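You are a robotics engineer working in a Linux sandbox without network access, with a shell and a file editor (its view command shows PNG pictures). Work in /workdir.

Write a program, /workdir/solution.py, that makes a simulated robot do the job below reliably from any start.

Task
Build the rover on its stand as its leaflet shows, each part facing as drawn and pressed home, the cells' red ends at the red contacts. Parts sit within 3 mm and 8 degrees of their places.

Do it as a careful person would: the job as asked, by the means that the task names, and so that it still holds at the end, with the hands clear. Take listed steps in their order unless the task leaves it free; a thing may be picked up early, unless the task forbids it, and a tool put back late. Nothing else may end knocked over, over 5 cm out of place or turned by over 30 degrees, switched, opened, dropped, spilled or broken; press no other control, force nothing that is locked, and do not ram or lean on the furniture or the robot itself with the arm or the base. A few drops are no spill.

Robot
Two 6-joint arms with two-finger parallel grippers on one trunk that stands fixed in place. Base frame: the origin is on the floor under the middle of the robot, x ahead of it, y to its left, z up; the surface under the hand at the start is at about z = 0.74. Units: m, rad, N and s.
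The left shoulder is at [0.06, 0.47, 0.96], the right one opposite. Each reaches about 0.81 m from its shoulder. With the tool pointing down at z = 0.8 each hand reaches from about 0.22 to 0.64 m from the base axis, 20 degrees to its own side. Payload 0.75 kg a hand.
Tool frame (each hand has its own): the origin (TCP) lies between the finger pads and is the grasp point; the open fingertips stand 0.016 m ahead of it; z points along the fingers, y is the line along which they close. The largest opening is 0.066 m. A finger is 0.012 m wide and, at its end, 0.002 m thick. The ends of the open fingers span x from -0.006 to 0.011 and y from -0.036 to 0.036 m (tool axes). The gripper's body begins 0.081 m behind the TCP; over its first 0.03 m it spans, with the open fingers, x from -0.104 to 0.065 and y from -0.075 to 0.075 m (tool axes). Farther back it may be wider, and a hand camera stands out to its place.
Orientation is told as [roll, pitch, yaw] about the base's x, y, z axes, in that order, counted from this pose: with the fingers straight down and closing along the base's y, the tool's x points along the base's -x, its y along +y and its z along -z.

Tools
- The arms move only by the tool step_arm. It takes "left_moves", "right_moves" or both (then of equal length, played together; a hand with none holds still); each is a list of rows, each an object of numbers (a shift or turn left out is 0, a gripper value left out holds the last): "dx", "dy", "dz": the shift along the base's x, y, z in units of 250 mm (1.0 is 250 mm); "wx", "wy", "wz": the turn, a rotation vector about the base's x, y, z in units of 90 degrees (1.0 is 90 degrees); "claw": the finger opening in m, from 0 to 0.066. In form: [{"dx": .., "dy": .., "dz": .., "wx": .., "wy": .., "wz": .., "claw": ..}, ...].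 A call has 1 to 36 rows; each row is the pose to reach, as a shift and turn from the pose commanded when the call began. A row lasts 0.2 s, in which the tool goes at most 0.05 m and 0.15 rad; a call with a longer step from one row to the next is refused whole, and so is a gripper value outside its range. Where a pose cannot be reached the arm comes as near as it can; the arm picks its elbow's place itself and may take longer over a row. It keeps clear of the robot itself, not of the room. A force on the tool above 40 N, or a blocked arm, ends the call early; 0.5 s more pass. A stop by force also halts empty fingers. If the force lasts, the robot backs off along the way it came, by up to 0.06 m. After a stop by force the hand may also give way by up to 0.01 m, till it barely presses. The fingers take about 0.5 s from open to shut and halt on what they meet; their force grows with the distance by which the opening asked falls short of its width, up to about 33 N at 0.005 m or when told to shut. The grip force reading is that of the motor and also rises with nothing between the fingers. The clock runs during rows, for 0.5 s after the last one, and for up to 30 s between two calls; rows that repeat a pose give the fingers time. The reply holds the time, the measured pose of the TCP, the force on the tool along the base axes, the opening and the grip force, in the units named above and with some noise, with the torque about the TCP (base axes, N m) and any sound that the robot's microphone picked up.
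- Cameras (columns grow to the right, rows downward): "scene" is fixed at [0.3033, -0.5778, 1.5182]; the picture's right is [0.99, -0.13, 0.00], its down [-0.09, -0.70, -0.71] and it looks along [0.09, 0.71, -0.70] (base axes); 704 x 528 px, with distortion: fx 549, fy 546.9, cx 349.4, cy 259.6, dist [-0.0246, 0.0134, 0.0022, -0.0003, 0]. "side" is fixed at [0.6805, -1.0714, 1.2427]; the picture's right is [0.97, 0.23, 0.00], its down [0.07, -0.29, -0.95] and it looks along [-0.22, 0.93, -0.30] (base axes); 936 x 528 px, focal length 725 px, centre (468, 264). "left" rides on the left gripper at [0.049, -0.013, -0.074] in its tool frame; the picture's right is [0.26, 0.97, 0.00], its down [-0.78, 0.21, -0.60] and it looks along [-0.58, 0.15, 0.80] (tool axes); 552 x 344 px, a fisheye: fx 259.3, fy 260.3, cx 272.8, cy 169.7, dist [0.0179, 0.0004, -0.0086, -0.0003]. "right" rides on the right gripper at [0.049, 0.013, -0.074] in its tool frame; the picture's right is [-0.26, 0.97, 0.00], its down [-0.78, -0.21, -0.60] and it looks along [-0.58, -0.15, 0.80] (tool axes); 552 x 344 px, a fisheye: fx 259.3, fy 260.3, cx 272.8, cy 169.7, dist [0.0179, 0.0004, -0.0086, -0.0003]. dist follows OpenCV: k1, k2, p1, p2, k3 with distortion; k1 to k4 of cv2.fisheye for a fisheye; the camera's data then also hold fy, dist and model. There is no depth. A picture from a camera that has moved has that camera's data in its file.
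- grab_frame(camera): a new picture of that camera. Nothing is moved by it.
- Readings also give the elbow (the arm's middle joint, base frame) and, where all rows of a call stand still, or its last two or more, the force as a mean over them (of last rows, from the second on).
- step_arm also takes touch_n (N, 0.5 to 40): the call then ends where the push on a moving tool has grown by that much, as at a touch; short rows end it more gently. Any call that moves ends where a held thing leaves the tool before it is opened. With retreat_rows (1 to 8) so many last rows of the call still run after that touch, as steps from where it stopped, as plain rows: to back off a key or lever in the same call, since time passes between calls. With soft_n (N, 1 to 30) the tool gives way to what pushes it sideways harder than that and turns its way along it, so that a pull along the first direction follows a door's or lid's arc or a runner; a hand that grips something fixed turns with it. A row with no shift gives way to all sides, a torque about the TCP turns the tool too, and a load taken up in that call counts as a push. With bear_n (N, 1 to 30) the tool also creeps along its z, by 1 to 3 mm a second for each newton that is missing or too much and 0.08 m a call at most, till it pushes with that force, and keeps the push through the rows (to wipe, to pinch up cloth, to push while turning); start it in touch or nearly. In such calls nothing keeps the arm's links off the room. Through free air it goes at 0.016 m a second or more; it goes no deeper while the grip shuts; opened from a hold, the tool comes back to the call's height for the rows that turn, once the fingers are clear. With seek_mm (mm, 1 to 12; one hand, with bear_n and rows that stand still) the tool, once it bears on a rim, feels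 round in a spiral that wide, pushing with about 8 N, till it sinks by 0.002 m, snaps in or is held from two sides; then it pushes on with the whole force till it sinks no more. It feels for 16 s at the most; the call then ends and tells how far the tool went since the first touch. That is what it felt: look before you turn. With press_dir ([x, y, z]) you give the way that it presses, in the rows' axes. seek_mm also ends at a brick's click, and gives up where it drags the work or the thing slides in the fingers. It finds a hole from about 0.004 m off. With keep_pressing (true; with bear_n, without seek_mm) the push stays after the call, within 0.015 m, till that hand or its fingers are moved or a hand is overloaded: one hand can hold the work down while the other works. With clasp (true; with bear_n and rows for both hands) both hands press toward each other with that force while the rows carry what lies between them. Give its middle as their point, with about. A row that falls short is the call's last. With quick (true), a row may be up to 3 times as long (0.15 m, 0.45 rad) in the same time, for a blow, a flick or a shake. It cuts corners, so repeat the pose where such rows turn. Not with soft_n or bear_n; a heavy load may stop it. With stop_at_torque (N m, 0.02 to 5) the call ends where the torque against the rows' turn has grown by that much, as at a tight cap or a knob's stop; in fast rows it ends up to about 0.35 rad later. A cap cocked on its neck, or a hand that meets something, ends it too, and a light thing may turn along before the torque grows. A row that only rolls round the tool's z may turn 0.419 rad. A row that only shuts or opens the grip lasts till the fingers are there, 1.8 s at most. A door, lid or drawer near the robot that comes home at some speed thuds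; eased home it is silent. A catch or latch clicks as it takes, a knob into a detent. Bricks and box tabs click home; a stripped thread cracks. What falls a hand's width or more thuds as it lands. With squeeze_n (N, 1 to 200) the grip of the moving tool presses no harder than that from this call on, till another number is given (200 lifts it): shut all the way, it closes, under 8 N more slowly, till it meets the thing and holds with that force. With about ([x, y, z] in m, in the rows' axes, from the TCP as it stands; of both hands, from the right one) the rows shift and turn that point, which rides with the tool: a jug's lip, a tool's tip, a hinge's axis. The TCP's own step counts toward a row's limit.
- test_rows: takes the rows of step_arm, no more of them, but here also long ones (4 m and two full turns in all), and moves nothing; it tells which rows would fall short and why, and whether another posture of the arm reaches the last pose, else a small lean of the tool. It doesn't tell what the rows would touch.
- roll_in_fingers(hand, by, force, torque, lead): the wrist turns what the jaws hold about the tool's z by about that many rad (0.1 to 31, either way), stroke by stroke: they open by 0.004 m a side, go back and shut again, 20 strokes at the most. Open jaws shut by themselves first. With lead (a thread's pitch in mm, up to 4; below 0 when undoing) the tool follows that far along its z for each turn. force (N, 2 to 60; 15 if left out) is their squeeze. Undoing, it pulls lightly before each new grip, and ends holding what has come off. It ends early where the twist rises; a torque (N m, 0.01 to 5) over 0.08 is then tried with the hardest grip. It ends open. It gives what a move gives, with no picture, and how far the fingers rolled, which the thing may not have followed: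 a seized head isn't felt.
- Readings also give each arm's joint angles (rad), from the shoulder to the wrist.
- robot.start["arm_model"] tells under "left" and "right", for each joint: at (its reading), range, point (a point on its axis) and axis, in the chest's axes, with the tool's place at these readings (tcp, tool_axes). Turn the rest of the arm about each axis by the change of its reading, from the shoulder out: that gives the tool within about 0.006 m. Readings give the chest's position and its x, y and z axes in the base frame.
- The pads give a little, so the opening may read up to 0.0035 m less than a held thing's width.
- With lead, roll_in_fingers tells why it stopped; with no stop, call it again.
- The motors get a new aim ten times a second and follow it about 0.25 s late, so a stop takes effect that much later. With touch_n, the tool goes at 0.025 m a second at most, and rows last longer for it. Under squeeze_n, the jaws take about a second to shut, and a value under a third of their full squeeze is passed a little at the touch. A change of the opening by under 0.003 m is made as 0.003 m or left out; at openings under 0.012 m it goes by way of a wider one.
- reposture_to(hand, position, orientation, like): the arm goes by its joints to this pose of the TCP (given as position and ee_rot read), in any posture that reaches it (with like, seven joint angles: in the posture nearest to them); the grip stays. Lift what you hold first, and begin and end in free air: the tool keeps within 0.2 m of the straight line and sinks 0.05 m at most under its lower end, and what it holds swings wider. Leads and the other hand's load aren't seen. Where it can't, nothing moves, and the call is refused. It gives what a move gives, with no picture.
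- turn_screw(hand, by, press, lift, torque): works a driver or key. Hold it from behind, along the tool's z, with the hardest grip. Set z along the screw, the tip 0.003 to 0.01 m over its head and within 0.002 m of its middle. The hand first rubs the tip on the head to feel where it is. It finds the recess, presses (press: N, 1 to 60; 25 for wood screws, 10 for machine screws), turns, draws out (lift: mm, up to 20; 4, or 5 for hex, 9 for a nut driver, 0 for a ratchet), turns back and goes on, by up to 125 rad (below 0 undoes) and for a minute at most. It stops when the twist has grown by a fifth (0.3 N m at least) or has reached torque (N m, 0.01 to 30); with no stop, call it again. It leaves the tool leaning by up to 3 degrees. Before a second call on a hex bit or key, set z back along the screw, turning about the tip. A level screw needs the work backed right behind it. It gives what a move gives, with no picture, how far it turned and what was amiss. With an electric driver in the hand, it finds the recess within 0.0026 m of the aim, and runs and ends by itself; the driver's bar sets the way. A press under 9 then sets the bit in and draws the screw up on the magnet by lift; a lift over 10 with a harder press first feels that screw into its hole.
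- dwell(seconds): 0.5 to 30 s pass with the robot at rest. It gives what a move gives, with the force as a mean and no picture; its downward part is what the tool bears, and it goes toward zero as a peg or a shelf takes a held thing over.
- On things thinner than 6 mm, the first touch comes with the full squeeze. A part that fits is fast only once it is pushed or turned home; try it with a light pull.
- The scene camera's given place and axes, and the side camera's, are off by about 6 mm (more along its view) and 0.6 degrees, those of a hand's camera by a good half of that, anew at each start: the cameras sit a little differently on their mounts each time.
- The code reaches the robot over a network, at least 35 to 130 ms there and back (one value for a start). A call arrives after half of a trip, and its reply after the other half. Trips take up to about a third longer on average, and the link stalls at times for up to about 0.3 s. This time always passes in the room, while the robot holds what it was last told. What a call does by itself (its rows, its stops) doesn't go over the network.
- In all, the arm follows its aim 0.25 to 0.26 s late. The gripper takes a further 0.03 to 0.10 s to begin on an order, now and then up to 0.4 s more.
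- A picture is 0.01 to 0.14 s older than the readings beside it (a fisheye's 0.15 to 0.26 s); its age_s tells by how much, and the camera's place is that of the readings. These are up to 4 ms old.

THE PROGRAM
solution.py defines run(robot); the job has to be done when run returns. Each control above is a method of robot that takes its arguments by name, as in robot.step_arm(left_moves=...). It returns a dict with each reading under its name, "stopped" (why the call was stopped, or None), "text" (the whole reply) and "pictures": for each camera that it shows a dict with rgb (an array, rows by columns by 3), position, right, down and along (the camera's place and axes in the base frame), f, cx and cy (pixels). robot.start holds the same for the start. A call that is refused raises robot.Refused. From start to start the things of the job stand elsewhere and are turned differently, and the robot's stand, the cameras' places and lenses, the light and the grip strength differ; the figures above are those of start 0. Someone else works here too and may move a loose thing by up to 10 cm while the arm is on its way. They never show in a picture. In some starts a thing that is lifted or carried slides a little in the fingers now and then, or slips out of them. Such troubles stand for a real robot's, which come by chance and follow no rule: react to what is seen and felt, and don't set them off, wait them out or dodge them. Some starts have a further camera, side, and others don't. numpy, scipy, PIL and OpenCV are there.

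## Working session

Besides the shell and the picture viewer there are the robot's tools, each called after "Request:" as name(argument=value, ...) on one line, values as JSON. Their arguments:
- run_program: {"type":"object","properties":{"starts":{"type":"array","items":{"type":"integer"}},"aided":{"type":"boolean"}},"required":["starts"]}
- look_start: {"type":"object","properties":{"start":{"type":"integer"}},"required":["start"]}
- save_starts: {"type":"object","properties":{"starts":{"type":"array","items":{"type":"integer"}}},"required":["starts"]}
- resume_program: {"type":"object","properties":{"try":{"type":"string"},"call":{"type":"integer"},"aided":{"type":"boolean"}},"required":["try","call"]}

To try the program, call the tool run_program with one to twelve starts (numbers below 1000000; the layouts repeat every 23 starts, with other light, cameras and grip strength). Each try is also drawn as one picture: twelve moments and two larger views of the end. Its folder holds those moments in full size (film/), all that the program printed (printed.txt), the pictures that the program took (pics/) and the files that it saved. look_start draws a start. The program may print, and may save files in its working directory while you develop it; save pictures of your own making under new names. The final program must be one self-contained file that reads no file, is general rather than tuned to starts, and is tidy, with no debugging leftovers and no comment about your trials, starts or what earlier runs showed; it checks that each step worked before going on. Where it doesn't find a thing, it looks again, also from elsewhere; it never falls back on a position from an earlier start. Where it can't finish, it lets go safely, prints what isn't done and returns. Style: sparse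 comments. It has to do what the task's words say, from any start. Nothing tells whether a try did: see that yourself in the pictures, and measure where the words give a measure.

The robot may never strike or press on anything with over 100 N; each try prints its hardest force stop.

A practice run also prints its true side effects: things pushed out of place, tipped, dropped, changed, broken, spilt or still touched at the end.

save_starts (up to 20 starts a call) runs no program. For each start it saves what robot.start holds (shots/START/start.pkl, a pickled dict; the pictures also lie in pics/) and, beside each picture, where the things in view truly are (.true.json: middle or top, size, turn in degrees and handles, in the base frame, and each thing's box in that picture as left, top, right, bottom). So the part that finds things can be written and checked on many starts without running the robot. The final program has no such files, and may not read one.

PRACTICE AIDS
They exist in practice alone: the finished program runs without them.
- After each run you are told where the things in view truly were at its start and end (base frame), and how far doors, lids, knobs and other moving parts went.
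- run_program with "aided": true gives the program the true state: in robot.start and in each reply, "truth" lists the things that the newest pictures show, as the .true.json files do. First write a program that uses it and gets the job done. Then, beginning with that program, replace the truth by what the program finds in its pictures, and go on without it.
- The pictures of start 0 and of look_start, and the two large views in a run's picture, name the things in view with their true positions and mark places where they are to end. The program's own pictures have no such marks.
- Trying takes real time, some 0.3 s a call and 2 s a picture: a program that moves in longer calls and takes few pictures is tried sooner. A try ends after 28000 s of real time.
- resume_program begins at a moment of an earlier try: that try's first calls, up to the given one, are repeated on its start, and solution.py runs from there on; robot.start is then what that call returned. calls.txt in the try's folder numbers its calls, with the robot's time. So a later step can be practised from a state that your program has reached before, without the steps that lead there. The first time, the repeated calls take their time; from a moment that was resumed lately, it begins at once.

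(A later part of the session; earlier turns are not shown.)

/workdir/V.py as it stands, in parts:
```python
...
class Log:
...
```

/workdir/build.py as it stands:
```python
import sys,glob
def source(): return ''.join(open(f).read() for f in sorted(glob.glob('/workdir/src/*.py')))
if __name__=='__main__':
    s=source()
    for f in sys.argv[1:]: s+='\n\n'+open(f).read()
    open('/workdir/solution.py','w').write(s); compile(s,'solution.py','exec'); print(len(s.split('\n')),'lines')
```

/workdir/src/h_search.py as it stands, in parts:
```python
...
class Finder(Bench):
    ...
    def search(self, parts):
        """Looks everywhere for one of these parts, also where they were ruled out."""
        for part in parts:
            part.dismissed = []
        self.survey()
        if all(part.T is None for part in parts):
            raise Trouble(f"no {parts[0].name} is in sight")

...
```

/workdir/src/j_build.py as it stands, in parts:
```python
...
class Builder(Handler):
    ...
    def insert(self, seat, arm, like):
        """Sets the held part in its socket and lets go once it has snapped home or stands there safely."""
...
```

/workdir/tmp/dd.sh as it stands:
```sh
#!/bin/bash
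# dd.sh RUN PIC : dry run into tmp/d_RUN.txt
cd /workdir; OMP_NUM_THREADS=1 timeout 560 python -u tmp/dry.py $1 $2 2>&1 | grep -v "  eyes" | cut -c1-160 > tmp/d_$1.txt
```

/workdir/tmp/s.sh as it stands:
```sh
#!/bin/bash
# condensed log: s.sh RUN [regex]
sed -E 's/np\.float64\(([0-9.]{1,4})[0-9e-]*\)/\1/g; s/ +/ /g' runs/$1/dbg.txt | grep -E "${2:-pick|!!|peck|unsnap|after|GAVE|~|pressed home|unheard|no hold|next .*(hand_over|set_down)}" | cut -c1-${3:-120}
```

```bash
cd /workdir; (tmp/dd.sh 018_start12 19 &  tmp/dd.sh 018_start9 19; wait); for r in 018_start12 018_start9; do echo == $r; grep -v "lift\|touch" tmp/d_$r.txt | cut -c1-130 | tail -42; done
```

```text
== 018_start12
  76 !! the fuse can't be reached
  76 !! the fuse can't be reached
  80 pick fuse right cost 14.6 (-15, 0) 19.0 [-1.   0.   0.3] [ 3.5 -0.   9.1] sunk 0.0 
  95 next fuse right [('finish', inf), ('hand_over', 10.3)]
 122 next fuse left [('finish', 0.2)]
 146 pick lamp right cost 0.9 (0, 0) 14.0 [-0.1 -0.5 -0.9] [ 0.  0. 17.] sunk -0.0 
 162 next lamp right [('finish', 0.4)]
 186 pick lamp right cost 1.8 (0, 0) 14.0 [-0.4 -0.6 -0.7] [ 0.  0. 17.] sunk 0.2 
 200 next lamp right [('finish', 0.9)]
 226 pick computer left cost 1.9 (0, 0) 9.2 [ 0. -0. -1.] [-27.    0.    6.8] sunk -1.8 
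 240 next computer left [('finish', 1.1)]
 265 pick heat sink left cost 0.3 (0, 0) 20.0 [-0.  0. -1.] [ 0.  0. 13.] sunk -1.6 
 278 next heat sink left [('finish', 0.0)]
 300 pick motor board right cost 10.6 (0, 0) 2.4 [-0.9 -0.5  0. ] [9.1 1.2 8.7] sunk 0.2 
 314 next motor board right [('finish', inf), ('hand_over', 8.6)]
 348 next motor board left [('finish', 0.4)]
 372 pick scanner left cost 0.5 (0, 0) 42.0 [ 0.5  0.1 -0.9] [ 0.  0. 27.] sunk 1.0 
 389 next scanner left [('finish', 0.4)]
 415 pick bumper right cost 1.0 (0, 0) 12.0 [ 0.   0.5 -0.9] [-0.  0. 17.] sunk 0.4 
 431 next bumper right [('finish', 0.6)]
 455 hold
 468 rake range sensor [ 136.7 -152.2    8.9] [(None, 25.0), ('mast', 10.9)]
 471 pick mast right cost 10.9 (0, 0) 13.2 [-0.9  0.  -0.5] [ 0.   0.  30.5] sunk 0.3 
 486 next mast right [('stroke', 10.3), ('hand_over', 23.3), ('set_down', 15.8)]
 502 stroke mast right [  33.6 -125.6    0. ] height 0.0
 529 pick range sensor right cost 25.5 (24, -18) 45.0 [-0.9  0.   0.5] [ 1.   0.  20.9] sunk 0.0 
 542 next range sensor right [('finish', inf), ('hand_over', 18.2)]
 574 next range sensor left [('finish', 8.9)]
 598 hold
 616 pick mast right cost 7.6 (0, 0) 34.0 [-1.   0.  -0.3] [-2.  0. 93.] sunk -1.3 
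 635 next mast right [('finish', inf), ('hand_over', 8.4), ('set_down', 7.8)]
 648 pick mast left cost 2.8 (0, 0) 34.0 [-0.5  0.  -0.9] [-2.  0. 83.] sunk -1.3 
 662 next mast left [('finish', 2.3)]
 696 pick wheel left cost 6.4 (0, 0) 20.0 [ 0.  0. -1.] [-5.4 -0.  22.7] sunk 0.4 
 709 next wheel left [('finish', 4.7)]
 736 pick wheel left cost 2.5 (0, 0) 55.4 [ 0.  -0.3 -1. ] [0. 0. 0.] sunk 0.4 
 748 next wheel left [('finish', 2.5)]
 783 pick wheel left cost 1.1 (0, 0) 55.4 [ 0.1  0.9 -0.5] [0. 0. 0.] sunk 0.4 
 802 next wheel left [('finish', 0.4)]
 837 pick wheel left cost 1.0 (0, 0) 55.4 [ 0.  -0.9 -0.5] [0. 0. 0.] sunk 0.4 
 850 next wheel left [('finish', 0.4)]
cpu 46.521119832992554 t 874.0
== 018_start9
 267 next lamp right [('finish', 0.1)]
 295 pick lamp right cost 0.5 (0, 0) 14.0 [-0.2  0.2 -1. ] [ 0. -0. 17.] sunk 0.6 
 312 next lamp right [('finish', 0.1)]
 340 pick computer left cost 2.6 (0, 0) 9.2 [ 0.  -0.3 -1. ] [-27.    0.6   7.9] sunk -2.2 
 358 next computer left [('finish', 1.4)]
 380 pick heat sink left cost 1.6 (0, 0) 20.0 [-0.7  0.  -0.7] [ 0. -0. 13.] sunk -2.4 
 399 next heat sink left [('finish', 0.9)]
 426 pick motor board right cost 8.7 (0, 0) 40.0 [-0.7  0.   0.7] [0.  0.  8.3] sunk -0.3 
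 443 next motor board right [('finish', inf), ('hand_over', 8.9)]
 472 next motor board left [('finish', 0.5)]
 500 pick scanner right cost 0.5 (0, 0) 42.0 [ 0.5  0.1 -0.9] [ 0.  0. 27.] sunk 1.3 
 517 next scanner right [('finish', 0.4)]
 544 pick bumper right cost 0.3 (0, 0) 12.0 [ 0. -0. -1.] [ 0.  0. 14.] sunk -1.5 
 560 next bumper right [('finish', 0.1)]
 593 hold
 607 rake range sensor [153.3  40.6   7.7] [(None, 25.0), ('mast', 18.6)]
 611 pick mast right cost 18.6 (0, 12) 34.0 [-1.   0.  -0.3] [-2.  0. 93.] sunk -0.4 
 625 next mast right [('stroke', inf), ('hand_over', 24.4), ('set_down', 17.3)]
 641 pick mast left cost 11.0 (0, 0) 34.0 [-0.9  0.  -0.5] [ 5.9  0.  98. ] sunk -1.3 
 656 next mast left [('stroke', 10.0), ('hand_over', 26.1), ('set_down', 16.8)]
 669 stroke mast left [-96.6  25.9   0. ] height -4.0
 696 pick range sensor left cost 14.7 (0, 0) 45.0 [-0.9  0.  -0.5] [ 2.1  0.  22.7] sunk 0.0 
 715 next range sensor left [('finish', inf), ('set_down', 13.2)]
 733 pick range sensor left cost 8.2 (0, 0) 10.0 [-0.9  0.   0.5] [2.1 0.  4.2] sunk -1.6 
 750 next range sensor left [('finish', inf), ('hand_over', 7.6)]
 777 next range sensor right [('finish', 0.2)]
 806 hold
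 825 pick mast right cost 7.4 (0, 0) 34.0 [-0.9  0.   0.5] [-2.  0. 93.] sunk -1.3 
 840 next mast right [('finish', inf), ('hand_over', 8.2)]
 868 next mast left [('finish', 0.9)]
 897 pick wheel left cost 7.3 (0, 0) 20.0 [ 0.3  0.  -1. ] [-5.4  0.  20.3] sunk 0.4 
 915 next wheel left [('finish', inf), ('hand_over', 7.8)]
 954 next wheel right [('finish', 0.4)]
 985 pick wheel left cost 6.7 (0, 0) 55.4 [ 0.  -0.7 -0.7] [0. 0. 0.] sunk 0.4 
 998 next wheel left [('finish', inf), ('hand_over', 7.5), ('set_down', 5.8)]
1019 pick wheel right cost 0.6 (0, 0) 55.4 [ 0.  -0.9 -0.5] [0. 0. 0.] sunk -1.2 
1032 next wheel right [('finish', 0.4)]
1061 pick wheel left cost 1.2 (0, 0) 55.4 [ 0.  -0.7 -0.7] [0. 0. 0.] sunk 0.4 
1076 next wheel left [('finish', 0.9)]
1103 pick wheel left cost 1.0 (0, 0) 55.4 [ 0.  -0.9 -0.5] [0. 0. 0.] sunk 0.4 
1120 next wheel left [('finish', 0.4)]
cpu 62.84071588516235 t 1142.0000000000005
```

```bash
cd /workdir; rm -rf tmp/src_019; cp -r src tmp/src_019; python build.py t_dev.py
```

```text
2772 lines
```

Request:
run_program(starts=[15,16,18,21,35,36,32,25], aided=true)

```text
start 15: the program ran to its end; ended at 1584 s after 978 calls; force stops 0; side effects: none; picture: runs/019_start15/film.png
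truly, at the start (base frame, m): rover wheel middle [0.555, 0.389, 0.771], turned 0.0 degrees; rover wheel middle [0.555, 0.343, 0.771], turned 0.0 degrees; rover wheel middle [0.555, 0.297, 0.771], turned 0.0 degrees; rover wheel middle [0.555, 0.251, 0.771], turned 0.0 degrees; rover cell middle [0.347, 0.24, 0.753], turned -90.0 degrees; rover cell middle [0.386, 0.24, 0.753], turned -89.0 degrees; rover computer middle [0.377, 0.389, 0.756], turned 62.0 degrees; rover heat sink middle [0.627, 0.374, 0.748], turned -41.0 degrees; motor board middle [0.447, 0.216, 0.752], turned -31.0 degrees; rover fuse middle [0.397, -0.247, 0.743], turned -97.0 degrees; rover lamp middle [0.624, -0.088, 0.752], turned 114.0 degrees; rover lamp middle [0.666, -0.274, 0.752], turned -86.0 degrees; laser scanner middle [0.566, 0.181, 0.758], turned -156.0 degrees; camera mast middle [0.622, -0.182, 0.749], turned 7.0 degrees; range sensor middle [0.631, 0.142, 0.747], turned -108.0 degrees; rover bumper middle [0.342, -0.031, 0.75], turned -78.0 degrees
truly, at the end (base frame, m): rover wheel middle [0.418, 0.137, 0.78], turned 0.0 degrees; rover wheel middle [0.522, 0.137, 0.78], turned 0.0 degrees; rover wheel middle [0.418, 0.023, 0.78], turned 0.0 degrees; rover wheel middle [0.522, 0.023, 0.78], turned -180.0 degrees; rover cell middle [0.453, 0.08, 0.805], turned -90.0 degrees; rover cell middle [0.487, 0.08, 0.806], turned -89.0 degrees; rover computer middle [0.47, 0.08, 0.829], turned -90.0 degrees; rover heat sink middle [0.476, 0.08, 0.832], turned 180.0 degrees; motor board middle [0.443, 0.08, 0.833], turned -90.0 degrees; rover fuse middle [0.527, 0.051, 0.806], turned -90.0 degrees; rover lamp middle [0.404, 0.049, 0.808], turned 102.0 degrees; rover lamp middle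 [0.404, 0.111, 0.808], turned -69.0 degrees; laser scanner middle [0.55, 0.08, 0.823], turned -80.0 degrees; camera mast middle [0.403, 0.08, 0.847], turned -92.0 degrees; range sensor middle [0.375, 0.08, 0.814], turned -91.0 degrees; rover bumper middle [0.358, 0.08, 0.806], turned 90.0 degrees
t 1584 cpu 172 pics 222 calls 978 seated 16 [] rss 469

start 16: the program ran to its end; ended at 1966 s after 1253 calls; force stops 0; side effects: none; picture: runs/019_start16/film.png
truly, at the start (base frame, m): rover wheel middle [0.555, 0.289, 0.771], turned 0.0 degrees; rover wheel middle [0.555, 0.243, 0.771], turned 0.0 degrees; rover wheel middle [0.555, 0.197, 0.771], turned 0.0 degrees; rover wheel middle [0.555, 0.151, 0.771], turned 0.0 degrees; rover cell middle [0.347, 0.14, 0.753], turned -90.0 degrees; rover cell middle [0.387, 0.14, 0.753], turned -90.0 degrees; rover computer middle [0.453, 0.278, 0.754], turned 97.0 degrees; rover heat sink middle [0.468, -0.093, 0.748], turned -118.0 degrees; motor board middle [0.298, -0.332, 0.752], turned -161.0 degrees; rover fuse middle [0.646, -0.411, 0.743], turned 5.0 degrees; rover lamp middle [0.624, -0.254, 0.752], turned 45.0 degrees; rover lamp middle [0.536, -0.235, 0.752], turned -169.0 degrees; laser scanner middle [0.691, -0.318, 0.758], turned 24.0 degrees; camera mast middle [0.384, -0.341, 0.749], turned 170.0 degrees; range sensor middle [0.629, -0.158, 0.747], turned -103.0 degrees; rover bumper middle [0.298, -0.016, 0.75], turned -93.0 degrees
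truly, at the end (base frame, m): rover wheel middle [0.418, 0.037, 0.78], turned 0.0 degrees; rover wheel middle [0.522, 0.037, 0.78], turned 0.0 degrees; rover wheel middle [0.419, -0.077, 0.78], turned -180.0 degrees; rover wheel middle [0.523, -0.077, 0.78], turned -180.0 degrees; rover cell middle [0.453, -0.02, 0.805], turned -90.0 degrees; rover cell middle [0.487, -0.02, 0.805], turned -90.0 degrees; rover computer middle [0.47, -0.02, 0.829], turned -89.0 degrees; rover heat sink middle [0.476, -0.02, 0.832], turned -90.0 degrees; motor board middle [0.443, -0.02, 0.833], turned -89.0 degrees; rover fuse middle [0.528, -0.049, 0.806], turned -90.0 degrees; rover lamp middle [0.404, 0.011, 0.808], turned -166.0 degrees; rover lamp middle [0.405, -0.051, 0.808], turned -48.0 degrees; laser scanner middle [0.55, -0.02, 0.823], turned 30.0 degrees; camera mast middle [0.403, -0.02, 0.847], turned -90.0 degrees; range sensor middle [0.375, -0.021, 0.814], turned -89.0 degrees; rover bumper middle [0.358, -0.021, 0.806], turned 90.0 degrees
t 1966 cpu 203 pics 265 calls 1253 seated 16 [] rss 477

start 18: the program ran to its end; ended at 1587 s after 1049 calls; force stops 0; side effects: none; picture: runs/019_start18/film.png
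truly, at the start (base frame, m): rover wheel middle [0.555, 0.339, 0.771], turned 0.0 degrees; rover wheel middle [0.555, 0.293, 0.771], turned 0.0 degrees; rover wheel middle [0.555, 0.247, 0.771], turned 0.0 degrees; rover wheel middle [0.555, 0.201, 0.771], turned 0.0 degrees; rover cell middle [0.347, 0.19, 0.753], turned -90.0 degrees; rover cell middle [0.387, 0.19, 0.753], turned -90.0 degrees; rover computer middle [0.693, 0.384, 0.748], turned 131.0 degrees; rover heat sink middle [0.504, 0.383, 0.748], turned -12.0 degrees; motor board middle [0.603, 0.08, 0.752], turned -93.0 degrees; rover fuse middle [0.509, -0.275, 0.743], turned -157.0 degrees; rover lamp middle [0.329, -0.101, 0.752], turned 165.0 degrees; rover lamp middle [0.428, -0.177, 0.752], turned 30.0 degrees; laser scanner middle [0.499, -0.068, 0.758], turned 60.0 degrees; camera mast middle [0.617, -0.074, 0.751], turned -88.0 degrees; range sensor middle [0.434, -0.353, 0.747], turned 38.0 degrees; rover bumper middle [0.328, 0.099, 0.75], turned -13.0 degrees
truly, at the end (base frame, m): rover wheel middle [0.418, 0.087, 0.78], turned 0.0 degrees; rover wheel middle [0.522, 0.087, 0.78], turned 0.0 degrees; rover wheel middle [0.419, -0.027, 0.78], turned -180.0 degrees; rover wheel middle [0.523, -0.027, 0.78], turned 0.0 degrees; rover cell middle [0.453, 0.03, 0.805], turned -90.0 degrees; rover cell middle [0.487, 0.03, 0.805], turned -90.0 degrees; rover computer middle [0.47, 0.03, 0.829], turned -90.0 degrees; rover heat sink middle [0.476, 0.03, 0.832], turned 90.0 degrees; motor board middle [0.443, 0.03, 0.833], turned -89.0 degrees; rover fuse middle [0.528, 0.001, 0.806], turned -90.0 degrees; rover lamp middle [0.405, -0.001, 0.808], turned -74.0 degrees; rover lamp middle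 [0.404, 0.061, 0.808], turned -160.0 degrees; laser scanner middle [0.55, 0.03, 0.823], turned 95.0 degrees; camera mast middle [0.403, 0.03, 0.847], turned -90.0 degrees; range sensor middle [0.375, 0.03, 0.814], turned -90.0 degrees; rover bumper middle [0.358, 0.03, 0.806], turned 89.0 degrees
t 1587 cpu 158 pics 228 calls 1049 seated 16 [] rss 457

start 21: the program ran to its end; ended at 1498 s after 963 calls; force stops 0; side effects: none; picture: runs/019_start21/film.png
truly, at the start (base frame, m): rover wheel middle [0.555, 0.289, 0.771], turned 0.0 degrees; rover wheel middle [0.555, 0.243, 0.771], turned 0.0 degrees; rover wheel middle [0.555, 0.197, 0.771], turned 0.0 degrees; rover wheel middle [0.555, 0.151, 0.771], turned 0.0 degrees; rover cell middle [0.347, 0.14, 0.753], turned -90.0 degrees; rover cell middle [0.387, 0.14, 0.753], turned -90.0 degrees; rover computer middle [0.468, 0.277, 0.748], turned 24.0 degrees; rover heat sink middle [0.333, 0.283, 0.748], turned 142.0 degrees; motor board middle [0.47, -0.096, 0.752], turned 119.0 degrees; rover fuse middle [0.473, 0.065, 0.743], turned 55.0 degrees; rover lamp middle [0.499, -0.352, 0.752], turned -153.0 degrees; rover lamp middle [0.283, -0.16, 0.752], turned -155.0 degrees; laser scanner middle [0.527, -0.228, 0.758], turned -164.0 degrees; camera mast middle [0.442, -0.177, 0.751], turned -13.0 degrees; range sensor middle [0.309, -0.377, 0.747], turned 155.0 degrees; rover bumper middle [0.307, -0.074, 0.75], turned -90.0 degrees
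truly, at the end (base frame, m): rover wheel middle [0.418, 0.037, 0.78], turned 0.0 degrees; rover wheel middle [0.522, 0.037, 0.78], turned 0.0 degrees; rover wheel middle [0.418, -0.077, 0.78], turned 0.0 degrees; rover wheel middle [0.522, -0.077, 0.78], turned 180.0 degrees; rover cell middle [0.453, -0.02, 0.805], turned -90.0 degrees; rover cell middle [0.487, -0.02, 0.805], turned -90.0 degrees; rover computer middle [0.47, -0.02, 0.829], turned -89.0 degrees; rover heat sink middle [0.476, -0.02, 0.832], turned -179.0 degrees; motor board middle [0.443, -0.021, 0.833], turned -90.0 degrees; rover fuse middle [0.527, -0.05, 0.808], turned -91.0 degrees; rover lamp middle [0.404, 0.011, 0.808], turned 172.0 degrees; rover lamp middle [0.404, -0.051, 0.808], turned -165.0 degrees; laser scanner middle [0.55, -0.02, 0.823], turned 170.0 degrees; camera mast middle [0.403, -0.02, 0.847], turned -89.0 degrees; range sensor middle [0.375, -0.02, 0.814], turned -90.0 degrees; rover bumper middle [0.358, -0.02, 0.806], turned -89.0 degrees
t 1498 cpu 170 pics 218 calls 963 seated 16 [] rss 460

start 35: the program ran to its end; ended at 1931 s after 1238 calls; force stops 0; side effects: none; picture: runs/019_start35/film.png
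truly, at the start (base frame, m): rover wheel middle [0.555, 0.439, 0.771], turned 0.0 degrees; rover wheel middle [0.555, 0.393, 0.771], turned 0.0 degrees; rover wheel middle [0.555, 0.347, 0.771], turned 0.0 degrees; rover wheel middle [0.555, 0.301, 0.771], turned 0.0 degrees; rover cell middle [0.347, 0.29, 0.753], turned -90.0 degrees; rover cell middle [0.387, 0.29, 0.753], turned -90.0 degrees; rover computer middle [0.412, 0.49, 0.748], turned 168.0 degrees; rover heat sink middle [0.294, 0.213, 0.748], turned 133.0 degrees; motor board middle [0.422, 0.03, 0.752], turned 77.0 degrees; rover fuse middle [0.451, 0.014, 0.744], turned -147.0 degrees; rover lamp middle [0.406, -0.115, 0.752], turned -122.0 degrees; rover lamp middle [0.685, -0.132, 0.752], turned -85.0 degrees; laser scanner middle [0.312, -0.143, 0.758], turned -178.0 degrees; camera mast middle [0.336, -0.048, 0.749], turned -50.0 degrees; range sensor middle [0.598, -0.023, 0.75], turned 29.0 degrees; rover bumper middle [0.321, 0.058, 0.75], turned -16.0 degrees
truly, at the end (base frame, m): rover wheel middle [0.419, 0.187, 0.78], turned 0.0 degrees; rover wheel middle [0.523, 0.187, 0.78], turned 0.0 degrees; rover wheel middle [0.418, 0.073, 0.78], turned 0.0 degrees; rover wheel middle [0.522, 0.073, 0.78], turned 0.0 degrees; rover cell middle [0.453, 0.13, 0.805], turned -89.0 degrees; rover cell middle [0.487, 0.13, 0.806], turned -91.0 degrees; rover computer middle [0.47, 0.13, 0.829], turned -90.0 degrees; rover heat sink middle [0.476, 0.13, 0.832], turned -90.0 degrees; motor board middle [0.443, 0.13, 0.833], turned -90.0 degrees; rover fuse middle [0.527, 0.101, 0.806], turned -91.0 degrees; rover lamp middle [0.404, 0.099, 0.808], turned -172.0 degrees; rover lamp middle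 [0.404, 0.161, 0.808], turned 153.0 degrees; laser scanner middle [0.55, 0.13, 0.823], turned 176.0 degrees; camera mast middle [0.403, 0.13, 0.847], turned -89.0 degrees; range sensor middle [0.375, 0.13, 0.814], turned -90.0 degrees; rover bumper middle [0.358, 0.13, 0.806], turned 90.0 degrees
t 1931 cpu 196 pics 268 calls 1238 seated 16 [] rss 480

start 36: the program ran to its end; ended at 2614 s after 1576 calls; force stops 3, the hardest at 55 N; side effects: cl stick2 tipped; cl stick2 was pushed out of place; picture: runs/019_start36/film.png
truly, at the start (base frame, m): rover wheel middle [0.555, 0.339, 0.771], turned 0.0 degrees; rover wheel middle [0.555, 0.293, 0.771], turned 0.0 degrees; rover wheel middle [0.555, 0.247, 0.771], turned 0.0 degrees; rover wheel middle [0.555, 0.201, 0.771], turned 0.0 degrees; rover cell middle [0.347, 0.19, 0.753], turned -90.0 degrees; rover cell middle [0.387, 0.19, 0.753], turned -90.0 degrees; rover computer middle [0.552, 0.419, 0.748], turned -154.0 degrees; rover heat sink middle [0.457, 0.236, 0.748], turned 124.0 degrees; motor board middle [0.438, -0.307, 0.749], turned 177.0 degrees; rover fuse middle [0.309, 0.03, 0.743], turned 148.0 degrees; rover lamp middle [0.663, -0.207, 0.752], turned -27.0 degrees; rover lamp middle [0.487, -0.328, 0.752], turned -123.0 degrees; laser scanner middle [0.331, -0.308, 0.758], turned 1.0 degrees; camera mast middle [0.633, 0.058, 0.749], turned -101.0 degrees; range sensor middle [0.589, -0.218, 0.75], turned 16.0 degrees; rover bumper middle [0.519, -0.092, 0.746], turned -76.0 degrees
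truly, at the end (base frame, m): rover wheel middle [0.418, 0.087, 0.78], turned 0.0 degrees; rover wheel middle [0.522, 0.088, 0.78], turned 0.0 degrees; rover wheel middle [0.419, -0.027, 0.78], turned -180.0 degrees; rover wheel middle [0.523, -0.027, 0.78], turned 0.0 degrees; rover cell middle [0.453, 0.03, 0.805], turned -91.0 degrees; rover cell middle [0.487, 0.03, 0.805], turned -90.0 degrees; rover computer middle [0.47, 0.03, 0.829], turned -90.0 degrees; rover heat sink middle [0.476, 0.03, 0.832], turned -90.0 degrees; motor board middle [0.443, 0.03, 0.833], turned -91.0 degrees; rover fuse middle [0.528, 0.001, 0.808], turned -89.0 degrees; rover lamp middle [0.405, -0.001, 0.808], turned -29.0 degrees; rover lamp middle [0.404, 0.061, 0.808], turned -139.0 degrees; laser scanner middle [0.55, 0.031, 0.823], turned 11.0 degrees; camera mast middle [0.823, -0.162, 0.753], turned 132.0 degrees; range sensor middle [0.375, 0.03, 0.814], turned -90.0 degrees; rover bumper middle [0.358, 0.029, 0.806], turned -90.0 degrees
t 2614 cpu 344 pics 386 calls 1576 seated 15 ['mast'] rss 714

start 32: the program ran to its end; ended at 2673 s after 1605 calls; force stops 0; side effects: none; picture: runs/019_start32/film.png
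truly, at the start (base frame, m): rover wheel middle [0.555, 0.289, 0.771], turned 0.0 degrees; rover wheel middle [0.555, 0.243, 0.771], turned 0.0 degrees; rover wheel middle [0.555, 0.197, 0.771], turned 0.0 degrees; rover wheel middle [0.555, 0.151, 0.771], turned 0.0 degrees; rover cell middle [0.347, 0.14, 0.753], turned -90.0 degrees; rover cell middle [0.387, 0.14, 0.753], turned -90.0 degrees; rover computer middle [0.346, 0.324, 0.748], turned -125.0 degrees; rover heat sink middle [0.467, 0.355, 0.748], turned -32.0 degrees; motor board middle [0.525, -0.239, 0.752], turned 82.0 degrees; rover fuse middle [0.732, -0.249, 0.743], turned -20.0 degrees; rover lamp middle [0.309, -0.214, 0.752], turned 152.0 degrees; rover lamp middle [0.516, -0.184, 0.752], turned -176.0 degrees; laser scanner middle [0.386, -0.138, 0.758], turned -23.0 degrees; camera mast middle [0.532, -0.101, 0.749], turned -87.0 degrees; range sensor middle [0.616, 0.021, 0.747], turned 158.0 degrees; rover bumper middle [0.603, -0.221, 0.752], turned 11.0 degrees
truly, at the end (base frame, m): rover wheel middle [0.418, 0.037, 0.78], turned 0.0 degrees; rover wheel middle [0.522, 0.037, 0.78], turned 0.0 degrees; rover wheel middle [0.419, -0.077, 0.78], turned 0.0 degrees; rover wheel middle [0.523, -0.077, 0.78], turned -180.0 degrees; rover cell middle [0.453, -0.02, 0.805], turned -91.0 degrees; rover cell middle [0.487, -0.02, 0.805], turned -91.0 degrees; rover computer middle [0.471, -0.02, 0.829], turned -90.0 degrees; rover heat sink middle [0.477, -0.02, 0.832], turned -180.0 degrees; motor board middle [0.444, -0.02, 0.833], turned -90.0 degrees; rover fuse middle [0.528, -0.049, 0.806], turned -90.0 degrees; rover lamp middle [0.404, 0.011, 0.808], turned -134.0 degrees;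 rover lamp middle [0.405, -0.051, 0.808], turned 128.0 degrees; laser scanner middle [0.551, -0.02, 0.823], turned 71.0 degrees; camera mast middle [0.403, -0.02, 0.847], turned -90.0 degrees; range sensor middle [0.376, -0.02, 0.814], turned -90.0 degrees; rover bumper middle [0.359, -0.02, 0.806], turned -91.0 degrees
t 2673 cpu 276 pics 350 calls 1605 seated 16 [] rss 601

start 25: the program ran to its end; ended at 2701 s after 1647 calls; force stops 2, the hardest at 56 N; side effects: rv wheel3 is still touched; picture: runs/019_start25/film.png
truly, at the start (base frame, m): rover wheel middle [0.555, 0.339, 0.771], turned 0.0 degrees; rover wheel middle [0.555, 0.293, 0.771], turned 0.0 degrees; rover wheel middle [0.555, 0.247, 0.771], turned 0.0 degrees; rover wheel middle [0.555, 0.201, 0.771], turned 0.0 degrees; rover cell middle [0.347, 0.19, 0.753], turned -90.0 degrees; rover cell middle [0.387, 0.19, 0.753], turned -90.0 degrees; rover computer middle [0.456, 0.139, 0.748], turned -177.0 degrees; rover heat sink middle [0.472, -0.058, 0.748], turned -48.0 degrees; motor board middle [0.629, 0.06, 0.752], turned 99.0 degrees; rover fuse middle [0.315, 0.102, 0.743], turned 165.0 degrees; rover lamp middle [0.402, -0.066, 0.752], turned -23.0 degrees; rover lamp middle [0.525, -0.359, 0.752], turned 115.0 degrees; laser scanner middle [0.293, -0.184, 0.758], turned 16.0 degrees; camera mast middle [0.419, -0.253, 0.751], turned -92.0 degrees; range sensor middle [0.598, -0.146, 0.757], turned 160.0 degrees; rover bumper middle [0.391, -0.341, 0.75], turned -31.0 degrees
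truly, at the end (base frame, m): rover wheel middle [0.555, 0.339, 0.771], turned 0.0 degrees; rover wheel middle [0.555, 0.293, 0.771], turned 0.0 degrees; rover wheel middle [0.555, 0.247, 0.771], turned 0.0 degrees; rover wheel middle [0.511, -0.04, 0.782], turned -178.0 degrees; rover cell middle [0.43, 0.031, 0.807], turned -91.0 degrees; rover cell middle [0.464, 0.031, 0.809], turned -90.0 degrees; rover computer middle [0.445, 0.031, 0.833], turned -90.0 degrees; rover heat sink middle [0.451, 0.031, 0.835], turned 0.0 degrees; motor board middle [0.418, 0.031, 0.835], turned -90.0 degrees; rover fuse middle [0.504, 0.002, 0.813], turned -90.0 degrees; rover lamp middle [0.381, 0.0, 0.806], turned 72.0 degrees; rover lamp middle [0.381, 0.062, 0.806], turned -60.0 degrees; laser scanner middle [0.525, 0.031, 0.833], turned 49.0 degrees; camera mast middle [0.377, 0.03, 0.846], turned -89.0 degrees; range sensor middle [0.352, 0.03, 0.811], turned -89.0 degrees; rover bumper middle [0.335, 0.031, 0.801], turned -90.0 degrees
e "solution.py", line 1247, in bear
    return self.inch(0.65 * change, change, *change + GIVE * (rub * np.c_[np.cos(angles), np.sin(angles)] @ across @ J), change)
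           ~~~~~~~~~^^^^^^^^^^^^^^^^^^^^^^^^^^^^^^^^^^^^^^^^^^^^^^^^^^^^^^^^^^^^^^^^^^^^^^^^^^^^^^^^^^^^^^^^^^^^^^^^^^^^^^^^^^^^
  File "solution.py", line 1213, in inch
    if self.send([self.aim + change for change in changes + changes[-1:]]):
       ~~~~~~~~~^^^^^^^^^^^^^^^^^^^^^^^^^^^^^^^^^^^^^^^^^^^^^^^^^^^^^^^^^^
  File "solution.py", line 1154, in send
    reply = self.link.step(**{f"{self.name}_moves": rows}, **options)
  File "solution.py", line 1019, in step
    self.reply = self.listen(self.robot.step_arm(**arguments))
                             ~~~~~~~~~~~~~~~~~~~^^^^^^^^^^^^^
  File "solution.py", line 2753, in step_arm
    if r["t"] > 2700: raise TimeUp()
                      ^^^^^^^^^^^^^^
<run_path>.TimeUp

t 2697 cpu 244 pics 360 calls 1647 seated 12 [] rss 595
```

```bash
cd /workdir; for r in 21 36; do echo == $r; tmp/s.sh 019_start$r . 150 | awk '/peck fuse 0/{f=1} f{print} /lies lamp/{if(f)exit}' | grep -v "examine\|identify\|eyes" | head -60; done
```

```text
== 21
 306 c179 p56 peck fuse 0
 316 c188 p56 feel [2.2 0.7 3.7] push 7.2 [1.6 1.5 7.9]
 318 c189 p56 press [-0. 0. -0.1] push 8.0 [ 0. -0.2 8.7] 0
 318 c190 p56 ~ None heard: snap
 319 c190 p56 press [-0.5 -1.2 -3.7] push 16.3 [ 0.3 0.1 17. ] 1
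 324 c194 p57 slid -0.0
 324 c196 p59 after fuse True 2 0.83 [0.2 0.1 1.5] 4.3 w [5.4 5.4] rss 460
 336 c201 p61 lies lamp 172.0 0.9 0
== 36
 699 c366 p107 peck fuse 0
 705 c371 p107 feel [-0.7 1.4 7. ] push 4.5 [-2. -1.1 4.6]
 706 c372 p107 feel [-0.7 0.9 7.1] push 4.4 [-2.2 -0.7 4.5]
 710 c373 p107 feel [-0.5 1. 7. ] push 7.3 [-1.1 1.6 7.4]
 714 c374 p107 feel [-1. 1.4 7. ] push 6.6 [-0.2 0.1 6.7]
 718 c375 p107 feel [-0.9 0.2 6.7] push 7.6 [-4.1 -1.2 7.7]
 722 c376 p107 feel [-1.3 -0.5 5.8] push 3.6 [-0.1 0.3 3.7]
 725 c380 p109 watch fuse 0.46 gap 18.0 [-0.9 0.1 0.5 -0.1 -1.4 0. ] 
 725 c380 p109 unsnapped fuse [-1.6 -0.2 5.9 -0.3 1.5 -0.7]
 730 c385 p111 watch fuse 0.43 gap 18.0 [ 0.9 0.6 -0. 2.2 1.9 -2.4] 
 733 c388 p113 watch fuse 0.44 gap 18.0 [-0.1 0.4 -0.2 -0.4 -0.5 -0.7] 
 733 c388 p113 peck fuse 1
 739 c393 p113 feel [-0.8 0.4 7.1] push 4.0 [-3.1 -4.2 5.3]
 740 c394 p113 feel [-0.8 0.5 6.9] push 7.0 [-3.1 -0.2 8.3]
 744 c395 p113 feel [-1.6 0.1 6.7] push 6.8 [-2. -0.7 8.1]
 748 c396 p113 feel [-1.4 0.3 6.6] push 10.2 [-0.4 0.7 11.5]
 752 c397 p113 feel [-0.8 0.4 6.8] push 3.7 [-0.6 -0.2 5. ]
 755 c398 p113 feel [-0.6 0.4 6.6] push 12.1 [-1.2 0.6 13.4]
 760 c402 p115 watch fuse 0.80 gap 18.0 [-0.1 0. 1. -0. 1.3 -0.6] 
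 760 c402 p115 unsnapped fuse [ 0.4 0.7 8.2 -0.2 -1.8 0.6]
 767 c407 p117 watch fuse 0.41 gap 18.0 [-0.3 0.7 -1.3 -0.8 -2.4 0.4] 
 770 c410 p119 watch fuse 0.38 gap 18.0 [ 0.6 0.8 -0.1 -0.8 1.3 -0.3] 
 770 c410 p119 peck fuse 2
 797 c437 p119 feel [2.3 0. 0.6] push 10.2 [-1. -0.4 10.8]
 798 c438 p119 press [-0.1 0. -0. ] push 8.9 [-1.3 -4.4 9.5] 0
 800 c439 p119 press [-0.1 0.4 -0.2] push 19.8 [ 1.2 2. 20.4] 0
 801 c440 p119 press [-0.1 0.4 -0.2] push 20.5 [ 1.2 1. 21.1] 0
 802 c441 p119 press [-0.1 0.5 -0.3] push 27.0 [ 0.9 2. 27.6] 0
 806 c442 p119 press [ 0. 0.6 -0.5] push 28.9 [-1.6 -1.9 29.5] 0
 808 c443 p119 press [-0. 0.6 -0.5] push 27.8 [-2.3 -3.9 28.4] 0
 811 c444 p119 press [ 0.6 0.3 -2. ] push 27.0 [ 0.2 -0.8 27.6] 0
 824 c450 p120 slid -0.3
 824 c451 p121 watch fuse 0.78 gap 17.7 [-1.3 -0. 0.4 1.5 -3.6 -3.4] 
 824 c451 p121 unsnapped fuse [ 3.8 0.3 0.3 -1.2 2.8 3.7]
 826 c452 p121 !! the fuse doesn't go in
 826 c453 p122 grip fuse 0.62 gap 17.7 [ 0.1 0. 0.1 -0.3 -0. 0.3] 
 826 c453 p122 next fuse right [('finish', 4.0)]
 832 c456 p123 grip fuse 0.70 gap 17.7 [-0.3 0. 0.3 -0.3 -0.2 0.2] 
 837 c460 p125 watch fuse 0.53 gap 17.7 [ 0.2 -2. -0.6 0.8 -0.4 0.9] 
 837 c460 p125 peck fuse 0
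 845 c467 p125 feel [-0. 1.3 5. ] push 3.7 [-3.2 -4.6 4. ]
 846 c468 p125 feel [0.4 1.4 4.8] push 9.1 [-1.9 1.4 9.4]
 850 c469 p125 feel [0.8 2.5 4.9] push 6.7 [-2.3 -2. 7. ]
 854 c470 p125 feel [0.8 1. 4.6] push 9.3 [-1.6 1.2 9.6]
 858 c471 p125 feel [-0.5 1.6 4.7] push 4.7 [ 0.4 -0.5 5. ]
 861 c472 p125 feel [-0.2 1.1 4.7] push 6.8 [-1.3 0.9 7.1]
 863 c473 p125 press [0.2 0.3 0. ] push 13.4 [-2.4 -3.2 13.7] 0
 864 c474 p125 press [ 0.1 0.4 -0.2] push 18.8 [-0.2 0.9 19.1] 0
 866 c475 p125 press [ 0.1 0.4 -0.2] push 21.0 [-1.9 -2.9 21.3] 0
 867 c476 p125 press [-0.1 0.4 -0.4] push 25.7 [ 0.3 0.6 26. ] 0
 871 c477 p125 press [ 0.1 0.2 -0.6] push 32.1 [-2.6 -2.6 32.4] 0
 872 c478 p125 press [ 0.1 0.2 -0.7] push 29.5 [ 0.5 1.3 29.8] 0
 876 c479 p125 press [-0.3 0.1 -0.5] push 23.2 [-0.5 -2.1 23.5] 0
 882 c483 p126 slid 0.0
 882 c484 p127 watch fuse 0.37 gap 18.0 [ 1.9 -0.2 -0.3 1.2 4.3 -2.2] 
 882 c484 p127 unsnapped fuse [ 0.6 1.9 6. 0.2 -4.3 1.2]
 890 c489 p129 watch fuse 0.65 gap 18.0 [-0.7 -1.1 -1.5 -1.8 -4.9 1.3] 
 893 c492 p131 watch fuse 0.71 gap 18.0 [ 0.1 -0.2 -0.2 -0.5 0.3 1. ] 
 893 c492 p131 peck fuse 1
 901 c499 p131 feel [-0.2 1.5 6.4] push 4.1 [-3.3 -1.7 5. ]
```

```bash
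cd /workdir; export OMP_NUM_THREADS=1; cat > tmp/tz.py <<'E'
import sys; sys.path.insert(0,'/workdir')
from V import *
L=Log(sys.argv[1]); last=None
for i,e in enumerate(L.pics):
    for t in e['truth'] or []:
        if re.search(sys.argv[2],t['name']) and i>=int(sys.argv[3]):
            s=str({k:v for k,v in t.items() if k not in('name','size','box','yaw')})
            if s!=last: print('p%d'%i,s); last=s
E
python tmp/tz.py 019_start21 fuse 54 | head -12; python tmp/tz.py 019_start36 fuse 105 | head -30;  python tmp/tz.py 019_start15 fuse 20 | tail -5; sed -n '/^def fuse/,/^def /p;/^def chassis/,/^def /p' src/c_models.py;  tmp/s.sh 019_start36 . 150 | awk '$1>900 && $1<1150' | grep -v "examine\|identify\|eyes" | head -50
```

```text
p54 {'centre': [0.526, -0.049, 0.825], 'tilt': 4, 'foot_top_z': [0.815, 0.836]}
p55 {'centre': [0.526, -0.048, 0.826], 'tilt': 6, 'foot_top_z': [0.816, 0.837]}
p56 {'centre': [0.526, -0.049, 0.826], 'tilt': 6, 'foot_top_z': [0.816, 0.837]}
p57 {'centre': [0.527, -0.05, 0.808], 'tilt': 5, 'foot_top_z': [0.797, 0.818]}
p67 {'centre': [0.527, -0.05, 0.808], 'tilt': 4, 'foot_top_z': [0.797, 0.818]}
p77 {'centre': [0.527, -0.049, 0.808], 'tilt': 4, 'foot_top_z': [0.797, 0.818]}
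p99 {'centre': [0.527, -0.05, 0.808], 'tilt': 4, 'foot_top_z': [0.797, 0.818]}
p112 {'centre': [0.526, -0.05, 0.808], 'tilt': 4, 'foot_top_z': [0.797, 0.818]}
p122 {'centre': [0.527, -0.049, 0.808], 'tilt': 4, 'foot_top_z': [0.797, 0.818]}
p187 {'centre': [0.528, -0.049, 0.808], 'tilt': 4, 'foot_top_z': [0.797, 0.818]}
p192 {'centre': [0.527, -0.05, 0.808], 'tilt': 4, 'foot_top_z': [0.797, 0.818]}
p195 {'centre': [0.526, -0.05, 0.808], 'tilt': 4, 'foot_top_z': [0.797, 0.818]}
p105 {'centre': [0.526, 0.001, 0.82], 'tilt': 2, 'foot_top_z': [0.81, 0.83]}
p106 {'centre': [0.527, 0.0, 0.82], 'tilt': 5, 'foot_top_z': [0.81, 0.83]}
p108 {'centre': [0.527, 0.002, 0.812], 'tilt': 4, 'foot_top_z': [0.802, 0.822]}
p110 {'centre': [0.527, 0.002, 0.824], 'tilt': 6, 'foot_top_z': [0.814, 0.834]}
p112 {'centre': [0.528, 0.003, 0.823], 'tilt': 4, 'foot_top_z': [0.813, 0.833]}
p114 {'centre': [0.528, 0.004, 0.815], 'tilt': 5, 'foot_top_z': [0.805, 0.825]}
p116 {'centre': [0.526, 0.005, 0.825], 'tilt': 3, 'foot_top_z': [0.815, 0.835]}
p118 {'centre': [0.527, 0.004, 0.822], 'tilt': 6, 'foot_top_z': [0.812, 0.833]}
p120 {'centre': [0.532, 0.005, 0.808], 'tilt': 2, 'foot_top_z': [0.798, 0.818]}
p121 {'centre': [0.532, 0.005, 0.808], 'tilt': 2, 'foot_top_z': [0.798, 0.819]}
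p122 {'centre': [0.533, 0.007, 0.823], 'tilt': 2, 'foot_top_z': [0.813, 0.833]}
p123 {'centre': [0.527, 0.006, 0.841], 'tilt': 4, 'foot_top_z': [0.83, 0.851]}
p124 {'centre': [0.526, 0.004, 0.825], 'tilt': 4, 'foot_top_z': [0.814, 0.835]}
p125 {'centre': [0.526, 0.004, 0.824], 'tilt': 4, 'foot_top_z': [0.814, 0.835]}
p126 {'centre': [0.527, 0.004, 0.812], 'tilt': 5, 'foot_top_z': [0.802, 0.823]}
p128 {'centre': [0.527, 0.004, 0.825], 'tilt': 3, 'foot_top_z': [0.815, 0.835]}
p130 {'centre': [0.527, 0.001, 0.823], 'tilt': 5, 'foot_top_z': [0.812, 0.833]}
p132 {'centre': [0.526, 0.001, 0.808], 'tilt': 3, 'foot_top_z': [0.797, 0.818]}
p142 {'centre': [0.527, 0.001, 0.808], 'tilt': 2, 'foot_top_z': [0.798, 0.818]}
p353 {'centre': [0.528, 0.001, 0.808], 'tilt': 2, 'foot_top_z': [0.798, 0.818]}
p363 {'centre': [0.527, 0.001, 0.808], 'tilt': 2, 'foot_top_z': [0.798, 0.818]}
p383 {'centre': [0.528, 0.001, 0.808], 'tilt': 2, 'foot_top_z': [0.798, 0.818]}
p124 {'centre': [0.527, 0.052, 0.806], 'tilt': 2, 'foot_top_z': [0.796, 0.816]}
p137 {'centre': [0.527, 0.052, 0.806], 'tilt': 0, 'foot_top_z': [0.796, 0.816]}
p176 {'centre': [0.526, 0.052, 0.806], 'tilt': 0, 'foot_top_z': [0.796, 0.816]}
p189 {'centre': [0.527, 0.052, 0.806], 'tilt': 0, 'foot_top_z': [0.796, 0.816]}
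p209 {'centre': [0.527, 0.051, 0.806], 'tilt': 0, 'foot_top_z': [0.796, 0.816]}
def chassis():
    deck = 54.6
    solids = [box("blue", (0, 0), (110.0, 41.37), (51.80, deck), corner=2.0),
              box("black", (-55.55, 0), (9.00, 7.55), (deck, 68.45), 1.70),
              box("black", (-81.40, 0), (3.80, 7.50), (deck, 69.40), 1.40),
              box("black", (-104.25, 0), (5.30, 17.65), (deck, 63.05), 2.45),
              box("black", (63.60, -28.80), (3.55, 9.80), (deck, 63.41), 2.30),
              rod("black", (86.60, 0), [(10.65, deck), (10.65, 77.50)], 7.30)]
    for side in (-1, 1):
        solids.append(rod("black", (-58.55, side * 30.75), [(6.80, deck), (6.80, 63.40)], 4.60))
        for x in (-30.70, 44.90):
            solids += [rod("white", (x, side * 21.90), [(2.90, deck), (2.90, 81.50)]),
                       rod("white", (x, side * 21.90), [(1.44, 81.50), (1.44, 85.40), (0.5, 87.40)])]
        for x in (-38.75, 52.90):
            solids.append(box("yellow", (x, side * 29.0), (17.60, 10.60), (30.00, 51.80)))
        for x in (-44.50, 59.00):
            solids += [rod("white", (x, 40.70), [(4.80, side * 39.6), (4.80, side * 46.70)], axis="y"),
                       rod("white", (x, 40.70), [(2.60, side * 46.70), (2.60, side * 57.90), (1.2, side * 60.60)], axis="y")]
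    for x in (-9.80, 24.00):
        solids += [box("black", (x, 0), (12.35, 36.60), (deck, 56.50)),
                   box("black", (x, 34.80), (5.95, 1.90), (56.50, 72.30)),
                   box("red", (x, -34.80), (5.95, 1.90), (56.50, 72.30)),
                   box("red", (x, -24.80), (6.00, 7.00), (56.50, 56.8))]
        solids += [box("black", (x + a, b), (1.30, 2.91), (56.50, 66.30)) for a, b in both(11.00, 19.85)]
    return solids


def fixtures():
def fuse():
    return [box("silver", (0, 0), (0.8, 7.3), (0, 7.0)),
            box("pink", (0, 0), (2.5, 9.5), (7.0, 20.0))]


def computer():
 901 c499 p131 feel [-0.2 1.5 6.4] push 4.1 [-3.3 -1.7 5. ]
 902 c500 p131 feel [-0.3 0.9 5.7] push 10.5 [-0.9 2.2 11.4]
 906 c501 p131 feel [-0.5 0.8 5.7] push 6.0 [ 1.7 -0.1 6.9]
 910 c502 p131 feel [-0.4 0.2 5.6] push 5.0 [-1.8 1.2 5.9]
 913 c503 p131 feel [-0.3 0.6 5.5] push 7.0 [-0.6 -2.2 7.9]
 917 c504 p131 feel [-0.1 0. 4.8] push 9.2 [-0.4 0. 10.1]
 918 c505 p131 press [-0.1 0.1 -0.4] push 10.1 [-0.6 -1.4 11. ] 0
 918 c506 p131 ~ None heard: snap
 920 c506 p131 press [-0.1 -0.9 -3.8] push 16.7 [-1.2 1.3 17.6] 1
 926 c511 p132 slid -0.8
 926 c513 p134 after fuse True 2 0.91 [0.1 0.2 1.2] 3.0 w [6.1 5.9] rss 714
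 937 c518 p136 lies lamp 334.4 1.5 0
 937 c518 p136 pick lamp right cost 1.0 (0, 0) 14.0 [-0.4 0.4 -0.9] [ 0. -0. 17.] sunk 0.5 
 955 c531 p137 closed lamp [1.7 1. ] gap 12.2 of 14.0 32.9
 957 c533 p138 grip lamp 0.92 gap 12.2 [ 0. 0. 0.3 -0.3 1.3 0.3] 
 957 c533 p138 next lamp right [('finish', 0.7)]
 961 c535 p139 grip lamp 0.87 gap 12.2 [-0.2 0.1 0.4 -0.6 -0.2 0.4] 
 966 c539 p141 watch lamp 0.62 gap 12.2 [ 0.8 0.1 -1.5 0.2 -0.2 -0. ] 
 966 c539 p141 peck lamp 0
 975 c547 p141 feel [0.9 1.1 0.9] push 9.8 [-2.9 -0.8 10. ]
 976 c548 p141 press [ 0.1 -0. -0. ] push 12.3 [ 0.7 0.4 12.5] 0
 978 c549 p141 press [-0.1 0. -0.1] push 14.2 [-0.3 -1.7 14.4] 0
 978 c550 p141 ~ None heard: snap
 979 c550 p141 press [-0. -0.5 -1. ] push 22.3 [-1.5 -1.1 22.5] 1
 985 c555 p142 slid 0.8
 985 c557 p144 after lamp True 2 0.83 [-0.5 -0.5 0.1] 1.9 w [7.1 7.6] rss 714
 997 c562 p146 lies lamp 401.0 1.1 0
 997 c562 p146 pick lamp right cost 0.6 (0, 0) 14.0 [-0.1 0.2 -1. ] [ 0. 0. 17.] sunk 0.3 
1016 c574 p147 closed lamp [-0.5 0.8] gap 12.5 of 14.0 33.0
1018 c576 p148 grip lamp 0.81 gap 12.5 [-0.1 0.1 0.6 -0.6 0.8 0.2] 
1018 c576 p148 next lamp right [('finish', 0.2)]
1023 c578 p149 grip lamp 0.84 gap 12.5 [-0.2 0. 0.4 -0.4 -0. 0.1] 
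1028 c582 p151 watch lamp 0.63 gap 12.5 [ 0.6 -0. -1.1 0.1 -0.3 0.1] 
1028 c582 p151 peck lamp 0
1036 c589 p151 feel [0.4 0.6 0.5] push 5.8 [-0.5 -0.1 6.7]
1037 c590 p151 press [-0.3 0.3 -0.3] push 13.2 [ 1.3 1.2 14.1] 0
1037 c591 p151 ~ None heard: snap
1038 c591 p151 press [-0.4 0.4 -0.9] push 13.2 [-0.5 -1.8 14.1] 1
1044 c596 p152 slid 0.1
1044 c598 p154 after lamp True 2 0.85 [-0.2 -0.4 0. ] 1.1 w [7.9 6.9] rss 714
1055 c603 p156 lies computer 403.2 64.4 0
1055 c603 p156 pick computer left cost 2.5 (0, 0) 9.2 [ 0. -0.3 -1. ] [-27. 0.6 7.9] sunk 0.9 
1073 c614 p157 closed computer [ 0.5 -0.1] gap 8.4 of 9.2 32.5
1075 c616 p158 grip computer 1.60 gap 8.4 [-0.3 0. 0.2 -0.3 -0.3 -0.1] 
1075 c616 p158 next computer left [('finish', 1.3)]
1085 c619 p159 grip computer 1.61 gap 8.4 [-0. -0. 0.1 0.1 0.1 0. ] 
1091 c623 p161 watch computer 1.15 gap 8.4 [ 0. 0.2 -0.2 0. 0.2 0. ] 
1091 c623 p161 peck computer 0
1096 c627 p161 feel [-0.4 -2.3 5.3] push 9.7 [ 0.3 -0.8 9.3]
1098 c628 p161 feel [ 1.4 -0.7 5.2] push 3.8 [-1. -2.7 3.4]
```

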